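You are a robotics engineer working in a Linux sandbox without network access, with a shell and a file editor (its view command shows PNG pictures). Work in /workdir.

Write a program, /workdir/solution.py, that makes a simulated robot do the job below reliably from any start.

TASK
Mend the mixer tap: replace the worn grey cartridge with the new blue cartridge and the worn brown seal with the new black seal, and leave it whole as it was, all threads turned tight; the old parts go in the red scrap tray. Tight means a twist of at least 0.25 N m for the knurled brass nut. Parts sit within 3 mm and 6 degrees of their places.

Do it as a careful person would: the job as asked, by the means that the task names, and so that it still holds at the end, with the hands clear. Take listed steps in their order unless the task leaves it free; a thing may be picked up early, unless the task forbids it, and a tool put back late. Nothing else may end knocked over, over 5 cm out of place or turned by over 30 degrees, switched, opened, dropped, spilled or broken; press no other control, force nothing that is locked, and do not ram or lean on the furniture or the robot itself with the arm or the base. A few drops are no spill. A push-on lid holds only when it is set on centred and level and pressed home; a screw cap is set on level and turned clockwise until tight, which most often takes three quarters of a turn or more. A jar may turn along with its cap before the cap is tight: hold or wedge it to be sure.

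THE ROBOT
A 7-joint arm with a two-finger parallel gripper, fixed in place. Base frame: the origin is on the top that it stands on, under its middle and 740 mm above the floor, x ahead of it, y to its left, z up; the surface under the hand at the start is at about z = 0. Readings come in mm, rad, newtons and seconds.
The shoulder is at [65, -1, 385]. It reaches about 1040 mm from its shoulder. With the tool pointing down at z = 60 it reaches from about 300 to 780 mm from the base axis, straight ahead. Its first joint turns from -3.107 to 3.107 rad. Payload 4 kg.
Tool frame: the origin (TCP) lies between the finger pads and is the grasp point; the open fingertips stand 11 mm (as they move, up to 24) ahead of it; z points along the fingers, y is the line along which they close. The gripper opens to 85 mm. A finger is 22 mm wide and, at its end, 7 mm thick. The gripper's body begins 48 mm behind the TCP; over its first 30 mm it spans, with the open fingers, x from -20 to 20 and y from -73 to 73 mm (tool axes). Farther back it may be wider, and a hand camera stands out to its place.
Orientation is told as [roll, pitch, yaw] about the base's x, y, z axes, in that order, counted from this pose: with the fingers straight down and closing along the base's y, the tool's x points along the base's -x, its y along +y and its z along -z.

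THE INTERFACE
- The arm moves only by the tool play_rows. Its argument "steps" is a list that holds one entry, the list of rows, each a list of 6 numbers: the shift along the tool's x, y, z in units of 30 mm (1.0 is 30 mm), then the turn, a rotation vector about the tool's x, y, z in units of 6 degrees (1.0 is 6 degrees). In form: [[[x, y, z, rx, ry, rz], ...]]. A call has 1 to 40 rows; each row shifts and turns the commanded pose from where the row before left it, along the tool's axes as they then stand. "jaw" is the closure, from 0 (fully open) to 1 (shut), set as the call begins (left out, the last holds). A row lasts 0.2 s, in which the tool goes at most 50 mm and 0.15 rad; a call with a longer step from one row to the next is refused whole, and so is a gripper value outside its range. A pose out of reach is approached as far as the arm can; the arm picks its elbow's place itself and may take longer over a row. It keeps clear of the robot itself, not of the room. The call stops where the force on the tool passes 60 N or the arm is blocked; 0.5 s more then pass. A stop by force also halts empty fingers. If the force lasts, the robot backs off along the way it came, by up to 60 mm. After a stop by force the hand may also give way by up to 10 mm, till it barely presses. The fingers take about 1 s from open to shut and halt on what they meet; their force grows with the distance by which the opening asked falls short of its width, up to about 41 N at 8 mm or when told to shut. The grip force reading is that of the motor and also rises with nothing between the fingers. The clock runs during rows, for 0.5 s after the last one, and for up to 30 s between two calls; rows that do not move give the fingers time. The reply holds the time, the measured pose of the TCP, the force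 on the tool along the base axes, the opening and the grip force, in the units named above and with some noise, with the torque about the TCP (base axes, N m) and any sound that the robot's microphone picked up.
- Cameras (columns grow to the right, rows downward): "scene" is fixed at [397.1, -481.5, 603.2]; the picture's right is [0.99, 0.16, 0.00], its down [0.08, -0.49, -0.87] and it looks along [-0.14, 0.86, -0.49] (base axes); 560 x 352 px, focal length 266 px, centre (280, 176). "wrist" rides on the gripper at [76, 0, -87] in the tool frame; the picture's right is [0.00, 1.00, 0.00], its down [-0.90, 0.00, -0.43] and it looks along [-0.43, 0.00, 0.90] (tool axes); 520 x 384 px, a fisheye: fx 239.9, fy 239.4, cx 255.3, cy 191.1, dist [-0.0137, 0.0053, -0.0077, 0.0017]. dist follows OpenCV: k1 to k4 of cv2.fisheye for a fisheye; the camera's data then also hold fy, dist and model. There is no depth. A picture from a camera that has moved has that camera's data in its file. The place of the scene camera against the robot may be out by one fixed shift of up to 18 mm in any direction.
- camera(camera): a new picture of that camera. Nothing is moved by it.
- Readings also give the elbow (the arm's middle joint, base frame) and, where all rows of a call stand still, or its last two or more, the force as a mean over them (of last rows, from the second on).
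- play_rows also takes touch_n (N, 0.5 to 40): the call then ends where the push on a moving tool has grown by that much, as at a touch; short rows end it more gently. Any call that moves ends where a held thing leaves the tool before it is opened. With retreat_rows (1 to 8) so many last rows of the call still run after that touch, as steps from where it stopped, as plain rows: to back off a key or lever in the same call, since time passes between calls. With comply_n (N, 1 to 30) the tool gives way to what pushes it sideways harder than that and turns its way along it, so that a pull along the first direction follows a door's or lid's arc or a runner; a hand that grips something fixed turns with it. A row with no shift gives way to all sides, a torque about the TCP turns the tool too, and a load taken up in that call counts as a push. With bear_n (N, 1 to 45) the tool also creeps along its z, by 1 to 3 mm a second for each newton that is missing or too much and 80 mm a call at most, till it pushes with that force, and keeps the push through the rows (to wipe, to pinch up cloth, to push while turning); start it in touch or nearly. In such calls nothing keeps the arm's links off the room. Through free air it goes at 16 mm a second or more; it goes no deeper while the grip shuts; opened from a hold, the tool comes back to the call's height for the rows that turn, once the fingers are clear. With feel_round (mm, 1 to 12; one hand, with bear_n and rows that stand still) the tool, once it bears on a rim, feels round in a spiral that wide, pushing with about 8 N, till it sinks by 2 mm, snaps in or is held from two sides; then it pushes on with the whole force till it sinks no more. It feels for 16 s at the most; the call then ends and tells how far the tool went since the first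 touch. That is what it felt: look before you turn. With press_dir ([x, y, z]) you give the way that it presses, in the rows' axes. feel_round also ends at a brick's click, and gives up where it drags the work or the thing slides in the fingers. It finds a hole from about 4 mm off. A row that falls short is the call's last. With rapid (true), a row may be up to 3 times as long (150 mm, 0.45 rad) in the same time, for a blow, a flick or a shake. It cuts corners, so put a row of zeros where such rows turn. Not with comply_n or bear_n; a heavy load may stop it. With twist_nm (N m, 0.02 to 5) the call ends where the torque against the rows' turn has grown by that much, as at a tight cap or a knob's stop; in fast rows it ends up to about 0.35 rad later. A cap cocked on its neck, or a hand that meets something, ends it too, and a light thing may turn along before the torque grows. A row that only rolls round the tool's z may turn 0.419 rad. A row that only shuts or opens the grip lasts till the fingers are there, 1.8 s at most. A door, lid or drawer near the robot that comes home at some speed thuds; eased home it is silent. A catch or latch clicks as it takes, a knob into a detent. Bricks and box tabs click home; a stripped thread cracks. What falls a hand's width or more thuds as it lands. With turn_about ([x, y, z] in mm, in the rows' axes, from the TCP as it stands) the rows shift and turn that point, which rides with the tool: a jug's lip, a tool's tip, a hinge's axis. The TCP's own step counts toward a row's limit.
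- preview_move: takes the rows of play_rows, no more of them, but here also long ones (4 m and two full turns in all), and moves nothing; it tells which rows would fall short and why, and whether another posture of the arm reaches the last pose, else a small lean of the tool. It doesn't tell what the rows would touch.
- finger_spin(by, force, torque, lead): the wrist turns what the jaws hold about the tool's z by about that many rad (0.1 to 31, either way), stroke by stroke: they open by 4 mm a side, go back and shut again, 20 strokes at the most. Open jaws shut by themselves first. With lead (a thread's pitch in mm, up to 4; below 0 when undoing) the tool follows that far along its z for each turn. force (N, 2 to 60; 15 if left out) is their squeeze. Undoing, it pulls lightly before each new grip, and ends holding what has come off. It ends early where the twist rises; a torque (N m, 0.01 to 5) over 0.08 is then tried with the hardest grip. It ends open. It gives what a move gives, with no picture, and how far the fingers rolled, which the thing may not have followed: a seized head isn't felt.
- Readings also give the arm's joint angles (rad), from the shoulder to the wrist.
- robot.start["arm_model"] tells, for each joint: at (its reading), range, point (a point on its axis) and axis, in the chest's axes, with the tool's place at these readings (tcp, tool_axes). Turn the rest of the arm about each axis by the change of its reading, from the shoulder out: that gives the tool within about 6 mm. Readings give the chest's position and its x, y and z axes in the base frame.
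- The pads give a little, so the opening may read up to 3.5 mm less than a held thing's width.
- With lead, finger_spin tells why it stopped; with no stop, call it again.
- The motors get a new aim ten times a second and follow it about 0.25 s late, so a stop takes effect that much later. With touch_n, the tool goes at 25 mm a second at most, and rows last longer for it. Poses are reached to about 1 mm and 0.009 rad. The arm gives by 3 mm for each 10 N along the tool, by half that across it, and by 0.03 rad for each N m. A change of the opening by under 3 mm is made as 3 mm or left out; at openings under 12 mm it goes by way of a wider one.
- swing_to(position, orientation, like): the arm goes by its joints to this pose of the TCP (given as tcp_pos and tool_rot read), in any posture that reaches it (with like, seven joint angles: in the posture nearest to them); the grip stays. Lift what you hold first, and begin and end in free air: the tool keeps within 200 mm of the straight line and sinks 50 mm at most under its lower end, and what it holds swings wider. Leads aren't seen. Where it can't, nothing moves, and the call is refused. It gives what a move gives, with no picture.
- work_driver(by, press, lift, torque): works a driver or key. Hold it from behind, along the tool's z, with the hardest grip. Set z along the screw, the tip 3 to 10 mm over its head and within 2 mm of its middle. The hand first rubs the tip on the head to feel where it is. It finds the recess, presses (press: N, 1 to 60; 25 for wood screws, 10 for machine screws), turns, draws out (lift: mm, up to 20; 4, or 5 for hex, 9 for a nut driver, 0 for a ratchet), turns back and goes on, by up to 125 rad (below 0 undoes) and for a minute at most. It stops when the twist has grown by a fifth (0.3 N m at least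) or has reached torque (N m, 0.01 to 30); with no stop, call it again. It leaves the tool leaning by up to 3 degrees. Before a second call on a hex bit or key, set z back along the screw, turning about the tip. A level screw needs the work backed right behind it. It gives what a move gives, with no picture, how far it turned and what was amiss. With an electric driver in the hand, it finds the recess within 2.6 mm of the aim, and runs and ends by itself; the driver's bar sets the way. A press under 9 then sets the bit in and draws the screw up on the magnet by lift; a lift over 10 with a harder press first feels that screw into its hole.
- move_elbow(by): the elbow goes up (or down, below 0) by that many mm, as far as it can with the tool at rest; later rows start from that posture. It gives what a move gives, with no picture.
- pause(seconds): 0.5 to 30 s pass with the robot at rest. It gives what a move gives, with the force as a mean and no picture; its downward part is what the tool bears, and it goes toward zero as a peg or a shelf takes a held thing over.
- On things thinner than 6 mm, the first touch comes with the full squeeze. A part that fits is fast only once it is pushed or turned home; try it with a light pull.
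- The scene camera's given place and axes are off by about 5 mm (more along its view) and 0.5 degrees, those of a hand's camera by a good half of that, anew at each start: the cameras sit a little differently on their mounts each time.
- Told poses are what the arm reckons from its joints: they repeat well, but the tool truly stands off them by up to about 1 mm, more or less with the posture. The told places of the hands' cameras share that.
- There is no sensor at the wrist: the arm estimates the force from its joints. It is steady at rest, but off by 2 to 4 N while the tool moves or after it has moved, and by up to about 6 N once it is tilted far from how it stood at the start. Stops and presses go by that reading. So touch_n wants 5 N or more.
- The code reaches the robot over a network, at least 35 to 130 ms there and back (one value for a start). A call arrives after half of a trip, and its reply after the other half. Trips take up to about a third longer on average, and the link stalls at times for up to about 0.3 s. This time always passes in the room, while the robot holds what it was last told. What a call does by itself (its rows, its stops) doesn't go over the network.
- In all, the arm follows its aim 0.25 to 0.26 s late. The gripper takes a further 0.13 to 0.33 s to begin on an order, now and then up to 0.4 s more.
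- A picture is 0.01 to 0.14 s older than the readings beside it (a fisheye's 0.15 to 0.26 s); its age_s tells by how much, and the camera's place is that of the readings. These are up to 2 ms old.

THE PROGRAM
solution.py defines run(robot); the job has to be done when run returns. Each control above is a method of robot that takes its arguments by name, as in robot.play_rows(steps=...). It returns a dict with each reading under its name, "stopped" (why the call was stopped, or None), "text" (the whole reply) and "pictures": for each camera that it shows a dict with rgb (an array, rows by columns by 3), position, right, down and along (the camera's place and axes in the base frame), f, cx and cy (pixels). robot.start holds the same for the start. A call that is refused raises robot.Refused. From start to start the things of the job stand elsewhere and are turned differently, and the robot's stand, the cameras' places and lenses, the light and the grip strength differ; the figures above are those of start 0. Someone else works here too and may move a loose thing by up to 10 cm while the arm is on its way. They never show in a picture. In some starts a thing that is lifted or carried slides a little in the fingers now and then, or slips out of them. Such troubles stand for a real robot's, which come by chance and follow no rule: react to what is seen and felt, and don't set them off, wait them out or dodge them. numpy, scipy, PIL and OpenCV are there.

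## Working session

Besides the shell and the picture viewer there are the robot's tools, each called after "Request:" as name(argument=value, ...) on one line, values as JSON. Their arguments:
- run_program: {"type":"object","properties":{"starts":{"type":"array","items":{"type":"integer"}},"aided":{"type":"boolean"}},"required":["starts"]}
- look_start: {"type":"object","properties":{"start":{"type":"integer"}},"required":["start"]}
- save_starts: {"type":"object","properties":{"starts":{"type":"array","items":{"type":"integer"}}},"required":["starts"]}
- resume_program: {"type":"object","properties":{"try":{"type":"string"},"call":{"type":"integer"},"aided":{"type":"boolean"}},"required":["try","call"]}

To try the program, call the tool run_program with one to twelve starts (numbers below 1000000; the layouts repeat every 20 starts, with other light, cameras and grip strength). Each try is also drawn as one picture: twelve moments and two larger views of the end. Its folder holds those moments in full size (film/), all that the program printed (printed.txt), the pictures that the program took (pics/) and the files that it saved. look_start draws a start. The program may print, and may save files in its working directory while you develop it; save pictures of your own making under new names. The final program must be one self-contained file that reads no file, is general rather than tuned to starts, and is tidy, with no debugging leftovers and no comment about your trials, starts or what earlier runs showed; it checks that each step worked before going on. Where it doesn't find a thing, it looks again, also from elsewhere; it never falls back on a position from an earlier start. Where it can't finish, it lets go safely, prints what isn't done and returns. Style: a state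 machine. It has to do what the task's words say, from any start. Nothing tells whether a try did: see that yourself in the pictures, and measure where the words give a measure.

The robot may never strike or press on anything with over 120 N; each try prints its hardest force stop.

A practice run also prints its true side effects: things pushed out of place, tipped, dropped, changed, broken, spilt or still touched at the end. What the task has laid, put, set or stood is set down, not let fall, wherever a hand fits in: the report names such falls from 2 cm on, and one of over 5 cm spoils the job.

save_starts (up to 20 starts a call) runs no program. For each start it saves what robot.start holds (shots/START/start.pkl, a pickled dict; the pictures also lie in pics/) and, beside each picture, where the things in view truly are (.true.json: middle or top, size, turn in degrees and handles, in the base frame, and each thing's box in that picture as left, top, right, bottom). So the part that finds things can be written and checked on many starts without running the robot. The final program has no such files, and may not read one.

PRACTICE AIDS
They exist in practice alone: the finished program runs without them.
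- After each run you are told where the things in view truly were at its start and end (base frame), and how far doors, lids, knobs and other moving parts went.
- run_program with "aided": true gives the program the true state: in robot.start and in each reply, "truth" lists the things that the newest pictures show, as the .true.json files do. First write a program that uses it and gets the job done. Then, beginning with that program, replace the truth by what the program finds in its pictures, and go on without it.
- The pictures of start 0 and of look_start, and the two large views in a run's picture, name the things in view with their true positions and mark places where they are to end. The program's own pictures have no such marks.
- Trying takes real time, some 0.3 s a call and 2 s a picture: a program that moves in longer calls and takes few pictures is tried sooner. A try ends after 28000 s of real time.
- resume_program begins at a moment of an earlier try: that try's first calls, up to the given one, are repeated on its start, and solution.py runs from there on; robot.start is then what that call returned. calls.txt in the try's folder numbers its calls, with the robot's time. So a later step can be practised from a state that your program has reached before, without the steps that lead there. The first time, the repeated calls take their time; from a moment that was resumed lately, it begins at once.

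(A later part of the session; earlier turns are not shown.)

```bash
cd /workdir/dev; ls; wc -l p_*.py; cat p_repair.py
```

```text
aided1.py
aided2.py
bak30
bak37
bak41
bak72
base.py
build.sh
c1.py
c2.py
cal.pkl
cal2.pkl
e1.py
e10.py
e11.py
e12.py
e13.py
e14.py
e15.py
e16.py
e17.py
e18.py
e2.py
e3.py
e4.py
e5.py
e6.py
e7.py
e8.py
e9.py
ed.py
ex.py
fallen.pkl
final.py
fr.py
hook_cycle.py
hook_drag.py
hook_drop.py
hook_nut.py
hook_resume.py
hook_spout.py
lab.py
lg.sh
lint.py
mkresume.py
ov.py
p_arm.py
p_calib.py
p_chart.py
p_find.py
p_hand.py
p_head.py
p_repair.py
p_shape.py
p_things.py
p_view.py
parts0.py
s.py
shapes0.py
sim.py
t1.py
t10.py
t11.py
t12.py
t13.py
t14.py
t15.py
t16.py
t17.py
t2.py
t3.py
t4.py
t5.py
t6.py
t7.py
t8.py
t9.py
tools.py
u1.py
u2.py
u3.py
u4.py
v1.py
v2.py
vis0.py
w1.py
w2.py
w3.py
w4.py
w5.py
w6.py
wrap.py
x1.py
x10.py
x11.py
x2.py
x3.py
x4.py
x5.py
x6.py
x7.py
x8.py
x9.py
y1.py
y2.py
y3.py
z1.py
z2.py
z3.py
z4.py
z5.py
z6.py
  232 p_arm.py
   63 p_calib.py
  179 p_chart.py
  138 p_find.py
   31 p_hand.py
  109 p_head.py
  792 p_repair.py
  102 p_shape.py
  135 p_things.py
  178 p_view.py
 1959 total


# ---------------------------------------------------------------- the workplace

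SURE = 0.2      # a likeness at which a search ends at once
LIKELY = 0.12   # the least at which a thing counts as found
FAINT = 0.08    # the least at which a thing counts as being where it was
LOOSE = 46.0    # a height that clears a part which someone has moved


class Bench:
    """What is known of the workplace, and the moves and looks that rest on it."""

    def __init__(self, arm):
        self.arm = arm
        self.mount, self.white = np.zeros(6), white_of(arm.reply["pictures"]["wrist"])
        self.tap, self.parts = make_tap(), make_parts()
        self.scrap_tray, self.spares_tray = make_tray("scrap tray", "red"), make_tray("spares tray", "grey")
        self.clutter = None
        self.yaw = 0.0              # the hand's yaw for work on the tap: the camera over the spout
        self.load = np.zeros((0, 3))    # the points of what the hand holds, in the tool's frame

    def known(self, things, but=None):
        return [thing for thing in things if thing.pose is not None and thing is not but]

    def chart(self, but=None, margin=0.0):
        things = [self.tap, self.scrap_tray, self.spares_tray, *self.parts]
        return self.clutter.including(self.known(things, but), margin)

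    def floor_at(self, part, point):
        """The height of the level top (table, plate, tray or other part) that the part would lie on."""
        for other in self.known(self.parts[:3], part):
            if not self.on_tap(other) and apart(other.pose[:3, 3], point) < other.width / 2:
                return apply(other.pose, other.shape.hull)[:, 2].max()
        for thing in self.known([self.tap, self.scrap_tray, self.spares_tray]):
            corner, height = (PLATE, PLATE[2]) if thing is self.tap else (TRAY, TRAY_FLOOR)
            if (np.abs(apply(np.linalg.inv(thing.pose), point)) < corner)[:2].all():
                return height
        return 0.0

    def near_tap(self, part):
        return min(apart(part.last_seen, apply(self.tap.pose, spot)) for spot in [0 * Z, *SPOUT]) < 45

    def on_tap(self, part):
        return (part.pose is not None and part.pose[2, 3] > 45
                and apart(part.pose[:3, 3], self.tap.pose[:3, 3]) < 25)

    def in_scrap_tray(self, part):
        points = apply(relative(self.scrap_tray.pose, part.pose), part.shape.hull)
        return (np.abs(points[:, :2]) < TRAY[:2]).all() and points[:, 2].min() < TRAY_FLOOR + 5

    def seat_of(self, part):
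        return shifted(self.tap.pose, part.seat * Z)

    def over_tap(self, height, swing=0.0):
        return frame(self.tap.pose[:3, 3] + height * Z, attitude(self.yaw + swing))

    def as_in_tap(self, part):
        """The part with only those of its edges that the tap leaves to be seen."""
        shape, cartridge = part.shape.screened(self.tap.shape, -part.seat), self.parts[-2]
        if part.shape is not cartridge.shape:
            shape = shape.screened(cartridge.shape, cartridge.seat - part.seat)
        return replace(part, shape=shape)

    # ------------------------------------------------------------ moving

    def way_to(self, goal):
        """The poses to the goal over all that is in the way; a held part is kept low."""
        arm = self.arm
        margin, step = (16, 18) if arm.holding else (20, 35)
        poses = [arm.aim, *arm.line(arm.aim, goal, step)]
        if self.clutter is None:
            return [leaned_into_reach(pose) for pose in poses[1:]]
        points = np.vstack([hand_points(round(arm.opening)), self.load[:len(self.load) * arm.holding]])
        chart = self.chart(margin=margin)
        if apart(goal[:3, 3], arm.aim[:3, 3]) > 20:
            chart.heights = np.maximum(chart.heights, LOOSE - margin)
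        needed = np.array([pose[2, 3] + margin - chart.clearance(apply(pose, points)) for pose in poses])
        heights = np.maximum(maximum_filter1d(needed, 3), [pose[2, 3] for pose in poses])
        if arm.holding:
            heights[1:-1] = np.maximum(maximum_filter1d(needed, 3), min(arm.aim[2, 3], goal[2, 3]))[1:-1]
        heights = np.minimum(np.maximum.accumulate(heights), np.maximum.accumulate(heights[::-1])[::-1])
        corners = [leaned_into_reach(shifted(pose, (height - pose[2, 3]) * Z))
                   for pose, height in zip(poses, heights)]
        return [pose for start, end in zip([arm.aim, *corners], [*corners, goal])
                if not np.allclose(start, end, atol=0.02)
                for pose in arm.line(start, end, 1.3 * step, 0.148)]

    def travel(self, goal):
        """Go to the goal; where the arm gets stuck on the way, go on high up, by the joints."""
        arm = self.arm
        if not arm.holding and arm.height > 200 and arm.askew > 0.6:
            arm.raise_elbow()
        for _ in range(2):
            if arm.follow(self.way_to(goal)) or offset(arm.tool, goal) < 10:
                return
            arm.rise()
            if arm.height > HIGH - 50:
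                arm.swing(raised(goal))
        raise Stuck("the hand does not get to where it is needed")

    def draw_from_under_spout(self):
        """If the load is under the spout, raise it halfway and take it out past the spout's end."""
        (_, end, bottom), (side, root, _) = SPOUT_BOX
        x, y, z = apply(relative(self.tap.pose, self.arm.aim), self.load).T
        under = (np.abs(x) < side + 2) & (end - 2 < y) & (y < root) & (z < bottom)
        if under.any():
            self.arm.shift((bottom - z[under].max()) / 2 * Z, 5, touch_n=10)
            self.arm.shift((end - 6 - y[under].max()) * self.tap.pose[:3, 1], 5, touch_n=10)

    def lookout(self, spot, height, backs=(0,), not_along=np.zeros(3)):
        """Free poses over the spot, all at one yaw, each so far back that the camera comes nearer."""
        chart, best = self.chart(margin=12), (math.inf, None)
        from_tap = np.linalg.inv(self.tap.pose)
        patch = apply(from_tap, spot * [1, 1, 0]) + grid([-15, 0, 15], [-15, 0, 15], [10])
        for swing in np.arange(-4, 4) * math.pi / 4:
            rotation, poses = attitude(self.yaw + swing), []
            cost = 30 * abs(swing) + 200 * abs(rotation[:, 0] @ not_along)
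            for back in backs:
                pose = leaned_into_reach(frame([*spot[:2], height] - back * rotation[:, 0], rotation))
                lift = max(0.0, 12 - chart.clearance(apply(pose, hand_points(WIDE_OPEN))))
                pose = leaned_into_reach(shifted(pose, lift * Z))
                seen = self.tap.shape.in_sight(patch, apply(from_tap @ pose, CAMERA)).mean()
                cost += lift + 300 * angle_between(pose[:3, 2], -Z) - 100 * seen - 1000 * in_reach(pose)
                poses.append(pose)
            best = min(best, (cost, poses), key=first)
        return best[1]

    # ------------------------------------------------------------ looking

    def look(self, tool=None):
        """A view from that pose, or from where the hand is, without the fingers."""
        if tool is not None:
            self.travel(tool)
        view = View(self.arm.picture(), self.mount, self.white)
        return view.without(clouds(self.arm.tool, finger_boxes(self.arm.opening)))

    def look_past_load(self, spot, yaw):
        """A view of a spot on the table while the hand holds a part."""
        rotation = attitude(yaw)
        tool = frame([*spot[:2], LOOSE + self.load[:, 2].max() + 6] - 45 * rotation[:, 0], rotation)
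        points = np.vstack([self.load, hand_points(round(self.arm.opening))])
        lift = max(0.0, 16 - self.chart(margin=10).clearance(apply(leaned_into_reach(tool), points)))
        with suppress(Stuck):
            self.travel(leaned_into_reach(shifted(tool, lift * Z)))
        return self.look().without([apply(self.arm.tool, self.load)])

    def is_bare(self, view, tool):
        """Whether the view shows only table or tray where the tool is to put its load down."""
        points = apply(tool, np.vstack([self.load, hand_points(round(self.arm.opening + PLAY))]))
        pixels = view.project(np.unique(np.round(points[points[:, 2] < 40] / 3) * [3, 3, 0], axis=0))
        return sample(view.open - view.mask("green", "red"), pixels).mean() < 0.06

    def looks(self, tools):
        """The views from those of the poses that the hand gets to."""
        views = []
        for tool in tools:
            with suppress(Stuck):
                views.append(self.look(tool))
        return views

    def others(self, part, alike_only=True):
        """The clouds of points of the tap and of the other things that could be taken for the part."""
        hull = self.tap.shape.hull[self.tap.shape.hull[:, 2] > PLATE[2] + 1]
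        found = [apply(self.tap.pose, hull[(hull[:, 1] < -26) == spout]) for spout in (True, False)]
        for thing in self.known([self.tap, self.scrap_tray, self.spares_tray, *self.parts], part):
            alike = set(part.colours) & set(thing.colours) or (part.flat and thing.flat)
            if alike_only and not alike:
                continue
            if thing is self.tap:
                found += clouds(thing.pose, walls(PLATE, 1) + [(head - 4, head + 4) for head in SCREWS])
            elif thing in self.parts:
                found.append(apply(thing.pose, thing.shape.hull))
            else:
                found += clouds(thing.pose, walls(TRAY))
        return found

    def follow(self, thing, view):
        """Find the thing again where it was or near there; the result tells how far it has moved."""
        steps, reach, least = ([0], 20, SURE) if thing in self.parts else ([-70, 0, 70], 40, LIKELY)
        pose = refine(thing, [view], thing.pose, SLIDING)
        score = likeness(thing, [view], pose)
        if score < 0.25:
            floor = apply(pose, thing.shape.hull)[:, 2].min()
            spots = thing.place * [1, 1, 0] + grid(steps, steps, [floor])
            _, other = candidates(thing, view, spots, reach, [pose[2, :3]])[0]
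            other = refine(thing, [view], other, SLIDING)
            if likeness(thing, [view], other) > max(1.4 * score, least):
                pose = other
            elif score < least:
                return 0.0
        moved, thing.pose = apart(pose[:3, 3], thing.pose[:3, 3]), pose
        return moved

    def examine(self, part, spot):
        """The certainty and pose of the part near a spot on the table, and the views of it.

        Unless it is plainly seen to stand on its foot or its top, it is looked at from two sides.
        """
        score, pose, views, side = 0.0, None, [], np.zeros(3)
        for backs in ((85, -10), (40, -40)):
            tools = self.lookout(spot, min(2 * part.radius, 70) + 55, backs, side)
            for view in self.looks(tools):
                for thing in self.known([self.scrap_tray, self.spares_tray, *self.parts], part):
                    near = apart(thing.place, spot) < thing.radius + 55
                    if near and not views and not self.on_tap(thing):
                        self.follow(thing, view)
                views.append(view.without(self.others(part)))
            spot = np.array([*spot[:2], self.floor_at(part, spot)])
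            score, pose = identify(part, views, [spot], 25, part.ups() + part.leans(), self.floor_at)
            if score < FAINT or self.clutter.at(apply(pose, part.middle)) > 30:
                return 0.0, None, views
            if score > 1.4 * SURE and abs(pose[2, 2]) > 0.999:
                break
            spot, side = apply(pose, part.middle), tools[0][:3, 0]
        return score, pose, views

    def examine_tap(self, part):
        """The same for a part that may be caught on the tap, at any height, or sit on the spout."""
        views = self.looks(self.lookout(self.tap.pose[:3, 3], 190, (90, -10)))
        spots = [self.tap.pose[:3, 3] + z * Z for z in spread(part.seat, STEM_TOP, 12)]
        score, pose = identify(self.as_in_tap(part), views, spots, 8, [Z, turn(0.4 * X) @ Z])
        caught = (score * self.on_tap(replace(part, pose=pose)), pose, views)
        score, pose = identify(part, views, apply(self.tap.pose, SPOUT), 10, [Z, -Z])
        score *= (apply(pose, part.middle)[2] > 55) * (0.45 if "grey" in part.colours else 1.0)
        return max(caught, (score, pose, views), key=first)

    def glimpses(self, part, view):
        """The spots on the table at which the part seems to lie, in a wide view."""
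        def possible(spot):
            return (self.clutter.at(spot) < 40 and apart(spot, view.eye) < 400
                    and 150 < apart(spot, SHOULDER) < 900)

        white = self.known([self.tap, self.spares_tray]) if "grey" in part.colours else []
        ground = self.clutter.including(white)
        spots = [spot for spot in likely_spots(part, view, ground) if possible(spot)][:10]
        for thing in white:
            spots += filter(possible, apply(thing.pose, grid([-54, -18, 18, 54], [-38, 0, 38], [0])))
        spots = [spot + self.floor_at(part, spot) * Z for spot in spots]
        found = [(score, pose) for score, pose in candidates(part, view, spots, 22, part.ups())
                 if score > 0.04 and possible(apply(pose, part.middle))]
        return [apply(pose, part.middle) for _, pose in distinct(part, found, 3, 30)]

    def sightings(self, part, last_seen):
        """The glimpses of the part from one place after another."""
        places = [(0, -150), (250, -100), (-250, -100), (120, 30), (-120, 30), (450, -100), (-450, -100)]
        places = [apply(self.tap.pose, [x, y, 0]) for x, y in places]
        places.sort(key=lambda place: apart(place, last_seen - 100 * self.tap.pose[:3, 1]))
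        tried = []
        for place in [last_seen, *places]:
            out = (place - SHOULDER) * [1, 1, 0]
            place = SHOULDER + unit(out) * np.clip(np.linalg.norm(out), 300, 680)
            for view in self.looks(self.lookout(place, 240)):
                for spot in self.glimpses(part, view.without(self.others(part))):
< truncated lines 379-602 >
...TTED else bench.in_scrap_tray(part))
        if done:
            print(f"The {part.name} is {self.goal}.")
            self.steps.pop(0)
            return self.begin_step
        self.count_try()
        return self.press if self.only_to_fasten and part is not self.nut else self.take

    def plan_set_down(self, held, grip, position, taken=()):
        """The tool's poses at which the held part can be let go on the table or in the scrap tray."""
        part, bench = self.part, self.bench
        if self.goal == SCRAP:
            spots = apply(bench.scrap_tray.pose, grid(spread(-40, 40, 10), spread(-24, 24, 12), [0]))
            floor, margins = TRAY_FLOOR, (12, 5, 0)
        else:
            spots = apply(bench.tap.pose, grid(spread(-320, 320, 20), spread(-300, -40, 20), [0]))
            spots = [spot for spot in spots if 330 < apart(spot, SHOULDER) < 660]
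            floor, margins = 0.0, (24, 10) if self.seated else (45, 24, 10)

        def cost_of(spot):
            x, y, _ = apply(np.linalg.inv(bench.tap.pose), spot)
            past_spout = self.seated and abs(x) < -0.7 * y
            return (apart(spot, position) + 250 * past_spout
                    + sum(10 * max(0, 70 - apart(spot, other)) for other in taken))

        spots = [(cost_of(spot), spot) for spot in spots]
        for margin in margins:
            chart = bench.chart(part, margin)
            free = [(cost, spot) for cost, spot in spots if chart.at(spot) <= floor]
            yield from set_downs(part, held, grip, free, floor, chart)

    def choose_grip(self):
        part, bench = self.part, self.bench
        yaw = self.yaws.get(part, bench.yaw) if not (part.symmetry or bench.on_tap(part)) else bench.yaw
        if part.symmetry and tilt_of(part.pose) < 0.5:
            folds = math.tau / part.symmetry
            yaw += wrap(folds * heading(relative(bench.tap.pose, part.pose)[:3, 0])) / folds
        for grip in grips(part, yaw, self.goal != SCRAP, bench.chart(part)):
            if any(offset(grip.tool, tool) < 2.8 and abs(grip.tool[:3, 1] @ tool[:3, 1]) > 0.9
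                   for tool in self.in_vain):
                continue
            plans = self.plan_set_down(relative(grip.tool, part.pose), grip, part.place)
            if self.seated or next(plans, None) is not None:
                return grip
        return None

    def depth_of(self, held):
        """How far the hand has to draw back till its fingertips are clear of the part."""
        return fingertips(0) - apply(held, self.part.shape.hull)[:, 2].min() + 12

    def take(self):
        """Grip the part, after a last look from close by."""
        part, arm, bench = self.part, self.arm, self.bench
        grip = self.choose_grip()
        if grip is None or (len(self.missed) >= 3 and not bench.on_tap(part)):
            return self.drag
        held = relative(grip.tool, part.pose)
        back = -max(self.depth_of(held), 40) * grip.tool[:3, 2]
        self.in_vain.append(grip.tool)
        arm.jaws(grip.opening)
        bench.travel(shifted(grip.tool, back))
        if angle_between(back, Z) < SQUARE:
            arm.raise_elbow()
        arm.settle(shifted(grip.tool, back))
        if not bench.on_tap(part):
            view = bench.look().without(bench.others(part))
            if likeness(part, [view], refine(part, [view], part.pose, SLIDING)) < FAINT and not self.missed:
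                self.missed.append(part.place)
                return self.locate
            pose = refine(part, [*self.views, view, view], part.pose, SLIDING)
            grip.tool = shifted(grip.tool, apply(pose, grip.point) - apply(part.pose, grip.point))
            part.pose = pose
        arm.move(grip.tool, 5, touch_n=12)
        if offset(arm.tool, grip.tool) < 3:
            arm.settle(grip.tool)
            held = relative(arm.tool, part.pose)
            arm.jaws(part.width - SQUASH if part.soft and not bench.on_tap(part) else 0, True)
            if (10 if part.soft else grip.width - 4) < arm.opening < grip.width + 2.5:
                self.grip, self.held = grip, shifted(held, -apply(held, grip.point) * Y)
                bench.load = apply(self.held, part.shape.hull)
                self.placed.discard(part)
                self.missed, self.in_vain = [], []
                if part is self.nut and bench.on_tap(part):
                    return self.tighten if self.only_to_fasten else self.unscrew
                return self.lift
            arm.jaws(grip.opening)
        arm.move(shifted(grip.tool, back))
        self.missed.append(part.place)
        return self.locate

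    def drag(self):
        """The fingers do not get round the part: draw it into the open under their tips."""
        part, arm, bench = self.part, self.arm, self.bench
        tool, shift = next(drags(part, bench.yaw, bench.chart(part)), (None, None))
        if tool is None or bench.on_tap(part):
            raise Failed(f"there is no room to grip the {part.name}")
        arm.jaws(0)
        bench.travel(shifted(tool, 15 * Z))
        arm.settle(arm.aim)
        arm.move(tool, 2, touch_n=7)
        arm.bear(6)
        arm.shift(shift, 3, bear_n=6)
        arm.aim, self.missed, self.in_vain = arm.tool, [], []
        arm.shift(20 * Z, 8)
        part.pose = shifted(part.pose, shift / 2)
        return self.locate

    def regrip(self, tool):
        """Open, swing round to that pose and grip the nut again."""
        if self.arm.holding:
            self.arm.jaws(self.part.width + PLAY)
        self.arm.roll(even_steps(twist_of(tool) - twist_of(self.arm.aim), 0.41))
        self.arm.settle(tool)
        self.arm.jaws(0, True)

    def unscrew(self):
        """Undo the nut by half turns, till it follows a light pull."""
        arm, bench = self.arm, self.bench
        low, _ = self.stroke_ends()
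        self.tight = False
        height, lowest = arm.aim[2, 3], self.part.seat + self.held[2, 3]
        needed = round(2 * (lowest + THREAD - height) / PITCH) + 1 if height < lowest + THREAD - 2 else 0
        for stroke in range(needed + 6):
            if stroke >= needed:
                if arm.shift(9 * Z, 3, touch_n=14):
                    arm.roll(even_steps(twist_of(bench.over_tap(height)) - twist_of(arm.aim), 0.3), 3)
                    return self.lift
                arm.move(shifted(arm.aim, (height - arm.aim[2, 3]) * Z))
            self.regrip(bench.over_tap(height, low))
            rise = np.clip(lowest + THREAD - height, 0, PITCH / 2)
            arm.roll(even_steps(math.pi, 0.3), rise)
            height += rise
        raise Failed("the nut does not come off")

    def lift(self):
        """Draw the part off the tap, or off the table, and choose where it goes."""
        part, arm, bench = self.part, self.arm, self.bench
        to_tap = (self.goal == FITTED and self.grip.width == part.width
                  and angle_between(self.held[:3, 2], -Z) < SQUARE and abs(self.held[0, 3]) < 5)
        bench.draw_from_under_spout()
        if to_tap:
            self.as_gripped = fit_in_hand(part, bench.look(), arm.tool, self.held, arm.opening)
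        on_tap, part.pose = bench.on_tap(part), None
        if on_tap:
            drawn = arm.shift(22 * Z, 4)
            if drawn and part.soft and self.seated:
                self.grip_deeper()
            if not (drawn and arm.shift(max(0, self.entry() - (arm.aim @ self.held)[2, 3]) * Z, 8)):
                return self.release
        return self.fit if to_tap else self.set_down

    def grip_deeper(self):
        """A seal that is off its seat goes oval and would spring from the fingertips."""
        arm = self.arm
        arm.jaws(self.part.width + 9)
        arm.settle(shifted(arm.aim, -12 * Z))
        arm.jaws(self.part.width - 2 * SQUASH, True)
        self.held = shifted(self.held, -9 * Z)

    def entry(self):
        """The height at which the part's foot is clear of the tap."""
        return 7 + (self.bench.tap.shape.height if self.part in self.cartridges else STEM_TOP)

    def set_down(self):
        """Put the part on a free spot of the table, or in the scrap tray, till it touches."""
        arm, bench = self.arm, self.bench
        position, taken = arm.aim[:3, 3], []
        for _ in range(5):
            plans = islice(self.plan_set_down(self.held, self.grip, position, taken), 40)
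            tool = next((tool for tool in plans if angle_between(tool[:3, 2], -Z) < 0.3
                         or arm.can_follow(arm.line(arm.aim, tool, 200, 0.3))), None)
            if tool is None:
                raise Failed(f"there is no room to set the {self.part.name} down")
            spot = apply(tool @ self.held, self.part.middle)
            view = bench.look_past_load(spot, yaw_and_lean(tool)[0])
            if self.goal == SCRAP and bench.follow(bench.scrap_tray, view) > 4:
                continue
            if bench.is_bare(view.without(bench.others(self.part, False)), tool):
                break
            taken.append(spot)
        bench.travel(shifted(tool, 12 * Z))
        arm.move(shifted(tool, -12 * Z), 2, touch_n=7)
        arm.ease_off()
        if self.goal == SCRAP:
            self.placed.add(self.part)
        return self.release

    def release(self):
        arm = self.arm
        self.part.pose, self.yaws[self.part] = arm.tool @ self.held, yaw_and_lean(arm.aim)[0]
        arm.jaws(self.grip.width + PLAY)
        arm.shift(-self.depth_of(self.held) * arm.aim[:3, 2], 12)
        return self.locate

    def recover(self):
        """The part has slipped out: let it come to rest and look for it from there."""
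        arm = self.arm
        print(f"The {self.part.name} has slipped out of the fingers.")
        self.part.pose, self.part.lost_at = None, arm.tool[:3, 3]
        self.placed.discard(self.part)
        arm.jaws(self.grip.width + PLAY)
        arm.shift(50 * Z)
        arm.reply = arm.robot.pause(seconds=2)
        return self.locate

    # ------------------------------------------------------------ putting together

    def tool_for(self, height):
        """The tool's pose that holds the part over its seat, with its foot at that height."""
        part, bench = self.part, self.bench
        seat = shifted(bench.tap.pose, height * Z)
        held = turned(self.held, turn(turn_onto(self.held[:3, 2], -Z)), apply(self.held, part.waist * Z))
        off = wrap(bench.yaw - yaw_and_lean(seat @ np.linalg.inv(held))[0])
        swings = np.arange(-2, 3) * part.symmetry if part.symmetry else [off]
        tools = [seat @ frame(rotation=turn(swing * Z)) @ np.linalg.inv(held) for swing in swings]
        tool = min(tools, key=lambda tool: (not in_reach(tool), abs(wrap(yaw_and_lean(tool)[0] - bench.yaw))))
        return frame(tool[:3, 3], attitude(yaw_and_lean(tool)[0]))

    def fit(self):
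        """Bring the part over the tap, see that it has not slid, and press it home."""
        part, arm, bench = self.part, self.arm, self.bench
        bench.travel(self.tool_for(self.entry()))
        (before, clear), (now, score) = self.as_gripped, fit_in_hand(
            part, bench.look(), arm.tool, self.held, arm.opening)
        if (abs(now[0] - before[0]) > 1.8 or score < 0.35 * clear) and self.slides < 2:
            self.slides += 1
            return self.set_down
        if part in self.cartridges:
            self.held = self.held @ frame(rotation=turn((now[2] + before[2]) / 2 * Z))
        arm.settle(self.tool_for(self.entry()), 0.45)
        home = self.tool_for(part.seat + THREAD * (part is self.nut))[2, 3]
        threaded = home + (NECK_TOP - 3 - part.seat if part.flat else 5)
        for width in (2, 3, 4):
            arm.feel_down(home, 3)
            if arm.height > home + 1.5:
                arm.bear(PUSH / 2, feel_round=width)
            if arm.height > home + 1.5 and part.symmetry:
                arm.bear(12, np.repeat([0.03, -0.03, 0.03], [4, 8, 4]))
            if arm.height < threaded:
                arm.ease_off()
                return self.tighten if part is self.nut else self.press
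        arm.move(self.tool_for(self.entry()), 5)
        return self.set_down

    def tighten(self):
        """Screw the nut down by half turns; once it resists, a slow turn has to meet the twist again."""
        arm, bench = self.arm, self.bench
        _, high = self.stroke_ends()
        lowest = self.part.seat + self.held[2, 3]
        height = lowest + THREAD * (not self.only_to_fasten)
        for _ in range(16):
            self.regrip(bench.over_tap(height, high))
            sink = min(PITCH / 2, height - lowest)
            arm.roll(even_steps(-math.pi, 0.3), -sink - 0.5, twist_nm=1.1 * TIGHT)
            height -= sink
            if arm.stopped:
                self.regrip(bench.over_tap(height, high))
                arm.roll(even_steps(-0.6, 0.04), twist_nm=TIGHT)
                self.tight = "torque" in arm.stopped
                if self.tight:
                    break
        return self.press

    def press(self):
        """Feel with the fingertips whether the part is at its height, and press it home if need be.

        They keep well outside a part's hole, at whose edge they could wedge.
        """
        part, arm, bench = self.part, self.arm, self.bench
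        opening = 0 if part.symmetry else min(part.width - 7, 30)
        home = part.top + fingertips(opening)
        part.pose, self.pressed = bench.seat_of(part), True
        arm.jaws(part.width + PLAY)
        arm.aim = arm.tool
        arm.move(bench.over_tap(max(home + 8, STEM_TOP + 20)), 12)
        arm.jaws(opening)
        arm.settle(arm.aim)
        arm.feel_down(home, 6)
        for force, anyway in ((PUSH, part.soft), (1.5 * PUSH, False)):
            if anyway or (arm.height > home + 0.8 and part is not self.nut):
                arm.bear(force, [0] * 8)
        if -3.5 < arm.height - home < 1.8 and (self.tight or part is not self.nut):
            self.placed.add(part)
        arm.ease_off()
        arm.shift(1.5 * Z)
        arm.jaws(WIDE_OPEN)
        arm.aim = arm.tool
        arm.move(bench.over_tap(170), 12)
        return self.locate

    # ------------------------------------------------------------ the end

    def let_go(self):
        """Lower what is still held till it touches, and open the fingers."""
        arm = self.arm
        if arm.holding:
            arm.holding = False
            arm.shift(-arm.aim[2, 3] * Z, 5, touch_n=8)
            arm.ease_off()
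            arm.jaws(self.grip.width + PLAY)
            arm.shift(-self.depth_of(self.held) * arm.aim[:3, 2], 12)
        return self.withdraw

    def withdraw(self):
        self.arm.rise()
        return self.report

    def report(self):
        left = [f"{part.name} {goal}" for part, goal in dict.fromkeys(self.steps)
                if goal != SCRAP or part not in self.placed or part is self.part]
        print(f"Not done: {'; '.join(left)}." if left else "The tap is mended.")


def run(robot):
    Repair(robot).run()
```

```bash
cd /workdir/dev; sed -n 235,475p p_repair.py
```

```text
        ground = self.clutter.including(white)
        spots = [spot for spot in likely_spots(part, view, ground) if possible(spot)][:10]
        for thing in white:
            spots += filter(possible, apply(thing.pose, grid([-54, -18, 18, 54], [-38, 0, 38], [0])))
        spots = [spot + self.floor_at(part, spot) * Z for spot in spots]
        found = [(score, pose) for score, pose in candidates(part, view, spots, 22, part.ups())
                 if score > 0.04 and possible(apply(pose, part.middle))]
        return [apply(pose, part.middle) for _, pose in distinct(part, found, 3, 30)]

    def sightings(self, part, last_seen):
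        """The glimpses of the part from one place after another."""
        places = [(0, -150), (250, -100), (-250, -100), (120, 30), (-120, 30), (450, -100), (-450, -100)]
        places = [apply(self.tap.pose, [x, y, 0]) for x, y in places]
        places.sort(key=lambda place: apart(place, last_seen - 100 * self.tap.pose[:3, 1]))
        tried = []
        for place in [last_seen, *places]:
            out = (place - SHOULDER) * [1, 1, 0]
            place = SHOULDER + unit(out) * np.clip(np.linalg.norm(out), 300, 680)
            for view in self.looks(self.lookout(place, 240)):
                for spot in self.glimpses(part, view.without(self.others(part))):
                    if all(apart(spot, other) > 15 for other in tried):
                        tried.append(spot)
                        yield spot

    def findings(self, part):
        """The results of looking for the part at one spot after another, first where it was."""
        if self.near_tap(part):
            yield self.examine_tap(part)
        if part.pose is not None and not self.on_tap(part):
            yield self.examine(part, part.place)
        for spot in self.sightings(part, part.last_seen):
            yield self.examine(part, spot)

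    def search(self, part, missed):
        """Find the part, doubting the places where a grip has missed it; the result is its views."""
        best = (0.0, None, [])
        for score, pose, views in self.findings(part):
            if score > LIKELY:
                place = apply(pose, part.middle)
                score *= 0.75 ** sum(apart(place, other) < 15 for other in missed)
                if part.pose is not None and apart(place, part.place) < 6:
                    score *= SURE / LIKELY
                best = max(best, (score, pose, views), key=first)
                if score > SURE:
                    break
        if best[1] is None:
            raise Failed(f"the {part.name} is not to be found")
        _, part.pose, views = best
        return views


# ---------------------------------------------------------------- the job

ASIDE, SCRAP, FITTED = "set aside", "in the scrap tray", "fitted"
THREAD = 6.0            # the nut's travel on its thread
PITCH = 1.5
TIGHT = 0.35            # N m, with a margin over the 0.25 asked for
SQUASH = 11.0           # by how much a seal is squeezed; it still passes the stem then
PUSH = 30.0             # N, to press a part home
TRIES = 15              # grips for one step


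class Repair:
    """The state machine. Each state is a method that does its work and returns the next state."""

    def __init__(self, robot):
        self.arm = Arm(robot)
        self.bench = Bench(self.arm)
        handle, shroud, nut, ring, old_seal, old_cartridge, new_cartridge, new_seal = self.bench.parts
        self.nut, self.cartridges = nut, (old_cartridge, new_cartridge)
        scrapping = [(old_seal, SCRAP), (old_cartridge, SCRAP)]
        self.steps = ([(part, ASIDE) for part in (handle, shroud, nut, ring)] + scrapping
                      + [(part, FITTED) for part in (new_cartridge, new_seal, ring, nut, shroud, handle)]
                      + scrapping)
        self.placed = set()         # the parts that were set down, or pressed home, where they belong
        self.yaws = {}              # the hand's yaw as it set each part down
        self.tries = self.slides = 0
        self.missed = []            # the places where a grip has not found the part
        self.in_vain = []           # and the tool's poses at those grips
        self.views = []
        self.seated = self.pressed = self.tight = False
        self.grip = self.held = self.as_gripped = None

    @property
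    def part(self):
        return self.steps[0][0]

    @property
    def goal(self):
        return self.steps[0][1]

    @property
    def only_to_fasten(self):
        return self.goal == FITTED and self.seated and not self.pressed

    def run(self):
        state = self.find_tap
        while state:
            try:
                state = state()
            except Slipped:
                state = self.recover
            except Stuck:
                state = self.try_again
            except Exception as reason:
                print(f"Stopped: {reason}.")
                state = self.report if state in (self.let_go, self.withdraw) else self.let_go

    # ------------------------------------------------------------ getting ready

    def find_tap(self):
        """Look round for the red tray, and for the tap near it."""
        arm, bench = self.arm, self.bench
        tap, tray = bench.tap, bench.scrap_tray
        arm.rise()
        bearing, twist = heading(wrist_of(arm.aim)), np.clip(arm.reply["joint angles"][6], -2.4, 2.4)

        def over(point, yaw=None):
            yaw = heading(point - SHOULDER) - math.pi + twist if yaw is None else yaw
            return leaned_into_reach(frame([*point[:2], HIGH], attitude(yaw)))

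        def is_tap(pose):
            bench.yaw = heading(pose[:3, 0]) + math.pi / 2
            bench.yaw += math.pi * (abs(twist_of(over(pose[:3, 3], bench.yaw))) > 2.6)
            view = bench.look(over(apply(pose, -60 * Y), bench.yaw))
            score, pose = candidates(tap, view, [apply(pose, tap.middle * [1, 1, 0])], 35)[0]
            tap.pose, self.views = refine(tap, [view], pose, SLIDING), [view]
            return score > 0.15 and find_dots(view, apply(bench.seat_of(self.part), DOTS), 10)[1] > 0.04

        swings = np.clip(bearing + np.array([0, -0.7, -1.4, -2.1, -1.0, 0.0, 0.7, 1.4, 2.1]), -2, 2)
        for place in [arm.aim[:3, 3], *(SHOULDER + 500 * level(swing) for swing in swings)]:
            view = bench.look(over(place))
            for _, pose in candidates(tray, view, likely_spots(tray, view)[:3], 40)[:1]:
                view = bench.look(over(pose[:3, 3]))
                score, tray.pose = candidates(tray, view, [pose[:3, 3]], 70)[0]
                if score < LIKELY:
                    continue
                spots = tray.pose[:3, 3] + grid(spread(-300, 300, 60), spread(-300, 300, 60), [0])
                patches = view.project(spots[:, None] + grid([-20, 0, 20], [-20, 0, 20], [0]))
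                spots = [spot for spot, grey in zip(spots, sample(view.mask("grey"), patches).mean(1))
                         if grey > 0.3 and apart(spot, tray.place) < 300]
                if any(is_tap(pose) for _, pose in distinct(tap, candidates(tap, view, spots, 35), 3, 60)):
                    return self.measure_tap
        raise Failed("the tap is not to be found")

    def stroke_ends(self):
        """The swings from the working yaw between which the wrist can make half a turn."""
        twist = twist_of(self.bench.over_tap(100))
        low = np.clip(twist - math.pi * (twist > 0), -2.6, 2.6 - math.pi) - twist
        return low, low + math.pi

    def measure_tap(self):
        """Look at the tap from several sides, to learn its place and that of the camera."""
        arm, bench = self.arm, self.bench
        near, far = sorted(self.stroke_ends(), key=abs)
        views = []
        for height, share in ((260, 0), (260, 0.5), (260, 1), (165, 1), (165, 0.5), (165, 0)):
            bench.travel(bench.over_tap(height, near + share * (far - near)))
            arm.raise_elbow()
            views.append(bench.look())
        bench.mount, bench.tap.pose, miss = calibrate(views, bench.tap, DOTS + self.part.seat * Z)
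        if miss > 0.5:
            self.tries += 1
            if self.tries > 2:
                raise Failed("the views of the tap do not agree")
            return self.find_tap
        bench.yaw += wrap(2 * (heading(bench.tap.pose[:3, 0]) + math.pi / 2 - bench.yaw)) / 2
        self.views[0].remount(bench.mount)
        self.views += views
        return self.survey

    def survey(self):
        """Note the spares, the trays and the free parts of the table."""
        bench = self.bench
        *fitted, cartridge, seal = bench.parts
        for part in fitted:
            part.pose = bench.seat_of(part)
        cartridge.lost_at = seal.lost_at = apply(bench.tap.pose, -150 * Y)
        bench.follow(bench.scrap_tray, self.views[1])

        def spot_best(thing, spots_in, reach):
            views = self.views[:4]
            poses = [refine(thing, views, pose, SLIDING) for view in views
                     for _, pose in distinct(thing, candidates(thing, view, spots_in(view), reach), 2, 30)]
            found = [(likeness(thing, views, pose), pose) for pose in poses]
            score, pose = max(found, key=first, default=(0.0, None))
            thing.pose = pose if score > 0.06 else None

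        spot_best(cartridge, lambda view: likely_spots(cartridge, view)[:8] + TRAY_FLOOR * Z, 30)
        if cartridge.pose is not None:
            spot_best(bench.spares_tray, lambda view: [cartridge.place * [1, 1, 0]], 55)
        if bench.spares_tray.pose is not None:
            halves = apply(bench.spares_tray.pose, grid([-35, 35], [0], [TRAY_FLOOR]))
            spot_best(seal, lambda view: halves, 35)
        bench.clutter = Chart(bench.tap.place)
        things = bench.known([bench.tap, bench.scrap_tray, bench.spares_tray, *bench.parts])
        bench.clutter.mark_clutter(self.views, things, bench.tap.pose[:3, 1])
        return self.begin_step

    # ------------------------------------------------------------ one step

    def begin_step(self):
        if not self.steps:
            return self.withdraw
        self.tries = self.slides = 0
        self.missed, self.in_vain, self.pressed = [], [], False
        return self.locate

    def count_try(self):
        self.tries += 1
        if self.tries > TRIES:
            raise Failed(f"the {self.part.name} does not get {self.goal}")

    def try_again(self):
        """The hand has not got to where it was needed."""
        self.count_try()
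        if self.bench.clutter is None:
            return self.find_tap
        return self.set_down if self.arm.holding else self.locate

    def is_seated(self):
        """Look whether the part sits in its place in the tap."""
        part, bench = self.part, self.bench
        bench.travel(bench.over_tap(170))
        self.arm.raise_elbow()
        self.views, shown = [bench.look()], bench.as_in_tap(part)
        pose = refine(shown, self.views, bench.seat_of(part), (0.3, 0.3, 2, 0, 0, 0.1))
        return likeness(shown, self.views, pose) > (SURE if part.shape.shiny else FAINT)

    def locate(self):
        """Find the part, and judge from where it is whether the step is done."""
        part, bench = self.part, self.bench
        self.arm.jaws(WIDE_OPEN)
        felt_wrong = self.pressed and part not in self.placed
        self.seated = bench.near_tap(part) and not felt_wrong and self.is_seated()
        if not self.seated:
            self.views = bench.search(part, self.missed)
            self.seated = offset(part.pose, bench.seat_of(part)) < 3 and tilt_of(part.pose) < 0.12
        if self.seated:
            part.pose = bench.seat_of(part)
        if self.goal == ASIDE:
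```

```bash
cd /workdir/dev; cat p_arm.py p_head.py
```

```text
# ---------------------------------------------------------------- the arm

SHOULDER = np.array([60.0, 0.0, 385.0])
UPPER_ARM, FOREARM = 420.5, 314.4
WRIST = 309.5               # how far the wrist lies behind the TCP
REACH = (252.0, 722.0)      # the wrist's least and greatest distance from the shoulder
BODY = 200.0                # how near the hand's camera may come to the base's axis
HIGH = 340.0                # a height at which the hand clears everything
ROW = np.repeat([30.0, math.radians(6)], 3)     # the units of a row's six numbers


class Slipped(Exception):
    """The part has left the fingers."""


class Failed(Exception):
    """The job cannot go on."""


class Stuck(Failed):
    """The hand has not got to a pose."""


def attitude(yaw, lean=np.zeros(3)):
    """The tool's axes: fingers down at that yaw, then leaned by a level rotation vector."""
    return turn(lean) @ turn(yaw * Z) @ DOWN


def yaw_and_lean(tool):
    lean = turn_onto(-Z, tool[:3, 2])
    return heading(turn(-lean) @ -tool[:3, 0]), lean


def wrist_of(tool):
    return tool[:3, 3] - WRIST * tool[:3, 2] - SHOULDER


def twist_of(tool):
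    """About the angle of the arm's last joint at that pose."""
    return wrap(yaw_and_lean(tool)[0] + math.pi - heading(wrist_of(tool)))


def in_reach(tool):
    """Whether the joints stay off their ends at that pose, and the hand off the robot's body."""
    wrist = wrist_of(tool)
    length = np.linalg.norm(wrist)
    if not REACH[0] <= length <= REACH[1] or math.hypot(*apply(tool, CAMERA)[:2]) < BODY:
        return False
    dip = math.acos((length ** 2 + FOREARM ** 2 - UPPER_ARM ** 2) / (2 * length * FOREARM))
    forearm = turn(dip * unit(np.cross(Z, wrist))) @ wrist
    return angle_between(forearm, tool[:3, 2]) < 1.85 and abs(twist_of(tool)) < 2.7


def leaned_into_reach(tool):
    """The pose, leaned about its TCP as little as the arm needs to get there."""
    for _ in range(60):
        wrist = wrist_of(tool)
        length = np.linalg.norm(wrist)
        if REACH[0] <= length <= REACH[1]:
            break
        way = unit(np.cross(Z, wrist)) * (1 if length < REACH[0] else -1)
        tool = turned(tool, turn(0.01 * way), tool[:3, 3])
    return tool


def raised(tool):
    """The pose over that one at which the hand clears everything."""
    yaw, _ = yaw_and_lean(tool)
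    return leaned_into_reach(frame([*tool[:2, 3], max(tool[2, 3], HIGH)], attitude(yaw)))


class Arm:
    """Moves the tool. It keeps the last reply and the pose that the tool was last told (aim)."""

    def __init__(self, robot):
        self.robot, self.reply = robot, robot.start
        self.aim = self.tool
        self.holding = False

    @property
    def tool(self):
        rotation = Rotation.from_euler("xyz", self.reply["tool_rot"]).as_matrix() @ DOWN
        return frame(self.reply["tcp_pos"], rotation)

    @property
    def height(self):
        return self.reply["tcp_pos"][2]

    @property
    def askew(self):
        """How far the arm is from the posture with the elbow straight up."""
        joints = np.abs(self.reply["joint angles"])
        return max(joints[2], joints[4] / 3)

    @property
    def opening(self):
        return self.reply["width"]

    @property
    def stopped(self):
        return self.reply["stopped"] or ""

    def play(self, rows, **options):
        self.reply = self.robot.play_rows(steps=[np.asarray(rows, float).tolist()], **options)
        if self.holding and ("left the tool" in self.stopped or self.opening < 5):
            self.holding, self.aim = False, self.tool
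            raise Slipped

    def line(self, start, goal, step, turn_step=0.14):
        """The poses on the straight way to the goal, turning the way that the last joint can."""
        (yaw, lean), (_, last_lean) = yaw_and_lean(start), yaw_and_lean(goal)
        joint = self.reply["joint angles"][6] if start is self.aim else 0.0
        swing = twist_of(goal) - joint - wrap(twist_of(start) - joint)
        swing += wrap(heading(wrist_of(goal)) - heading(wrist_of(start)))
        shift, leaning = (goal - start)[:3, 3], last_lean - lean
        count = max(np.linalg.norm(shift) / step, (abs(swing) + np.linalg.norm(leaning)) / turn_step)
        return [frame(start[:3, 3] + share * shift, attitude(yaw + share * swing, lean + share * leaning))
                for share in spread(0, 1, 1 / max(count, 1))[1:]]

    def rows_through(self, poses):
        steps = [relative(a, b) for a, b in zip([self.aim, *poses], poses)]
        return [[*step[:3, 3], *Rotation.from_matrix(step[:3, :3]).as_rotvec()] / ROW for step in steps]

    def follow(self, poses, **options):
        """Go through the poses; the result tells whether the tool got to the last one."""
        for start in range(0, len(poses), 40):
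            some = poses[start:start + 40]
            self.play(self.rows_through(some), **options)
            if self.stopped or "out of reach" in self.reply["text"]:
                way = unit((some[-1] - self.aim)[:3, 3])
                on_line = shifted(self.aim, way * (way @ (self.tool - self.aim)[:3, 3]))
                self.aim = on_line if "row's line" in self.stopped else self.tool
                return False
            self.aim = some[-1]
        return True

    def move(self, goal, step=30.0, **options):
        """Go straight to the goal; a part that is left behind on purpose does not end the move."""
        arrived = self.follow(self.line(self.aim, goal, step), **options)
        if "left the tool" in self.stopped:
            arrived = self.follow(self.line(self.aim, goal, step), **options)
        return arrived

    def shift(self, shift, step=30.0, **options):
        return self.move(shifted(self.aim, shift), step, **options)

    def settle(self, goal, tolerance=0.9):
        """Go to the goal and take out what friction in the joints leaves over."""
        if not np.allclose(goal, self.aim, atol=1e-3):
            self.move(goal)
        for _ in range(4):
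            miss = relative(goal, self.tool)
            angles = Rotation.from_matrix(miss[:3, :3]).as_rotvec()
            if np.abs(miss[:3, 3]).max() < tolerance and np.abs(angles).max() < 0.01:
                break
            self.aim = goal @ frame(0.8 * miss[:3, 3], turn(0.8 * angles))
            self.move(goal)

    def roll(self, angles, rise=0.0, **options):
        """Turn the downward tool anticlockwise, as seen from above, and lift it meanwhile."""
        self.play([[0, 0, -rise / len(angles), 0, 0, -angle] / ROW for angle in angles], **options)
        self.aim = self.tool if self.stopped else self.aim @ frame(-rise * Z, turn(-sum(angles) * Z))

    def feel_down(self, home, beyond):
        """Go slowly down to a touch at the height home; one higher up counts once it is felt again."""
        for _ in range(4):
            before = self.height
            self.shift((home - beyond - self.aim[2, 3]) * Z, 3, touch_n=10)
            if not home + 1.5 < self.height < before - 1.5:
                break

    def bear(self, force, twists=(0, 0, 0), **options):
        """Push along the tool with that force, while it turns about its axis by these angles."""
        before = self.tool
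        self.play([[0, 0, 0, 0, 0, twist] / ROW for twist in twists], bear_n=force, **options)
        self.aim = shifted(self.aim, (self.tool - before)[:3, 3])

    def ease_off(self):
        """Draw back till the tool barely presses."""
        for _ in range(3):
            push = -self.tool[:3, 2] @ self.reply["ft_force"]
            if push > 4:
                self.follow(self.line(self.aim, shifted(self.aim, -0.4 * push * self.aim[:3, 2]), 4))

    def jaws(self, opening, holding=False):
        self.holding = False
        self.play([[0] * 6], jaw=float(np.clip(1 - opening / WIDE_OPEN, 0, 1)))
        self.holding = holding

    def can_follow(self, poses):
        steps = [np.asarray(self.rows_through(poses)).tolist()]
        return not self.robot.preview_move(steps=steps).get("would fall short")

    def swing(self, goal):
        """Go to the goal by the joints, ending with the elbow up, if the arm can."""
        like = [heading(wrist_of(goal)), 0.7, 0.0, 1.6, 0.0, 0.85, twist_of(goal)]
        orientation = Rotation.from_matrix(goal[:3, :3] @ DOWN).as_euler("xyz")
        try:
            self.reply = self.robot.swing_to(position=goal[:3, 3].tolist(),
                                             orientation=orientation.tolist(), like=like)
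        except self.robot.Refused:
            return False
        self.aim = self.tool if self.stopped else goal
        return True

    def rise(self):
        """Go up to where the hand clears everything, first away from the body if that is in the way."""
        if not self.move(raised(self.aim)) and not self.stopped:
            self.shift(50 * level(heading(self.aim[:3, 3])), touch_n=10)
            self.move(raised(self.aim))

    def raise_elbow(self):
        """Bring the elbow back up after rolls have swung it aside, so that poses repeat well.

        A wide swing takes the tool far off its place on the way, and so is made high up.
        """
        aim = self.aim
        if self.askew > 0.3:
            self.reply = self.robot.move_elbow(by=300)
        if self.askew > 0.4:
            if self.move(raised(aim)):
                self.swing(self.aim)
            self.move(aim)
        elif self.askew > 0.12:
            self.swing(aim)

    def picture(self):
        """A picture from the hand's camera, once the arm has come to rest."""
        self.play([[0] * 6])
        return self.robot.camera(camera="wrist")["pictures"]["wrist"]
"""Mend the mixer tap: change its cartridge and seal and put it together again.

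The program is a state machine (class Repair). All lengths are in mm and all angles in rad. A pose
is a 4 x 4 matrix in the base frame. A part's own frame has its origin in the middle of its foot
and z along its axis; the tap's frame lies on the table, with the spout towards -y.
"""
import copy
import math
from contextlib import suppress
from dataclasses import dataclass, replace
from functools import cache, cached_property
from itertools import islice, product
from operator import itemgetter

import cv2
import numpy as np
from scipy.ndimage import maximum_filter1d
from scipy.optimize import least_squares
from scipy.spatial.transform import Rotation

X, Y, Z = np.eye(3)
first = itemgetter(0)


# ---------------------------------------------------------------- geometry

def wrap(angle):
    return (angle + math.pi) % math.tau - math.pi


def unit(vectors):
    return vectors / np.maximum(np.linalg.norm(vectors, axis=-1, keepdims=True), 1e-9)


def heading(vector):
    return math.atan2(vector[1], vector[0])


def level(angle):
    """The level unit vector with that heading."""
    return np.array([math.cos(angle), math.sin(angle), 0.0])


def turn(vector):
    return Rotation.from_rotvec(vector).as_matrix()


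def angle_between(a, b):
    return math.atan2(np.linalg.norm(np.cross(a, b)), a @ b)


def turn_onto(a, b):
    """The rotation vector of the shortest turn from direction a to direction b."""
    return unit(np.cross(a, b)) * angle_between(a, b)


def apart(a, b):
    """The level distance between two points."""
    return math.hypot(a[0] - b[0], a[1] - b[1])


def offset(a, b):
    """The distance between the origins of two poses."""
    return np.linalg.norm(a[:3, 3] - b[:3, 3])


def frame(position=(0, 0, 0), rotation=np.eye(3)):
    pose = np.eye(4)
    pose[:3, :3], pose[:3, 3] = rotation, position
    return pose


def shifted(pose, shift):
    return frame(pose[:3, 3] + shift, pose[:3, :3])


def apply(pose, points):
    return np.asarray(points, float) @ pose[:3, :3].T + pose[:3, 3]


def relative(base, pose):
    """The pose in the frame of base."""
    return np.linalg.solve(base, pose)


def turned(pose, rotation, pivot):
    return frame(pivot + rotation @ (pose[:3, 3] - pivot), rotation @ pose[:3, :3])


def tilt_of(pose):
    return angle_between(pose[:3, 2], Z)


def grid(*axes):
    return np.stack(np.meshgrid(*axes, indexing="ij"), -1).reshape(-1, len(axes)).astype(float)


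def spread(low, high, step):
    """Evenly spaced values from low to high, both included."""
    return np.linspace(low, high, max(1, math.ceil((high - low) / step)) + 1)


def even_steps(total, step):
    return np.diff(spread(0, abs(total), step)) * np.sign(total)


def clouds(pose, boxes):
    """For each of the boxes (two corners, in the pose's frame), points all through it."""
    return [apply(pose, grid(*(spread(a, b, 10) for a, b in zip(*box)))) for box in boxes]
```

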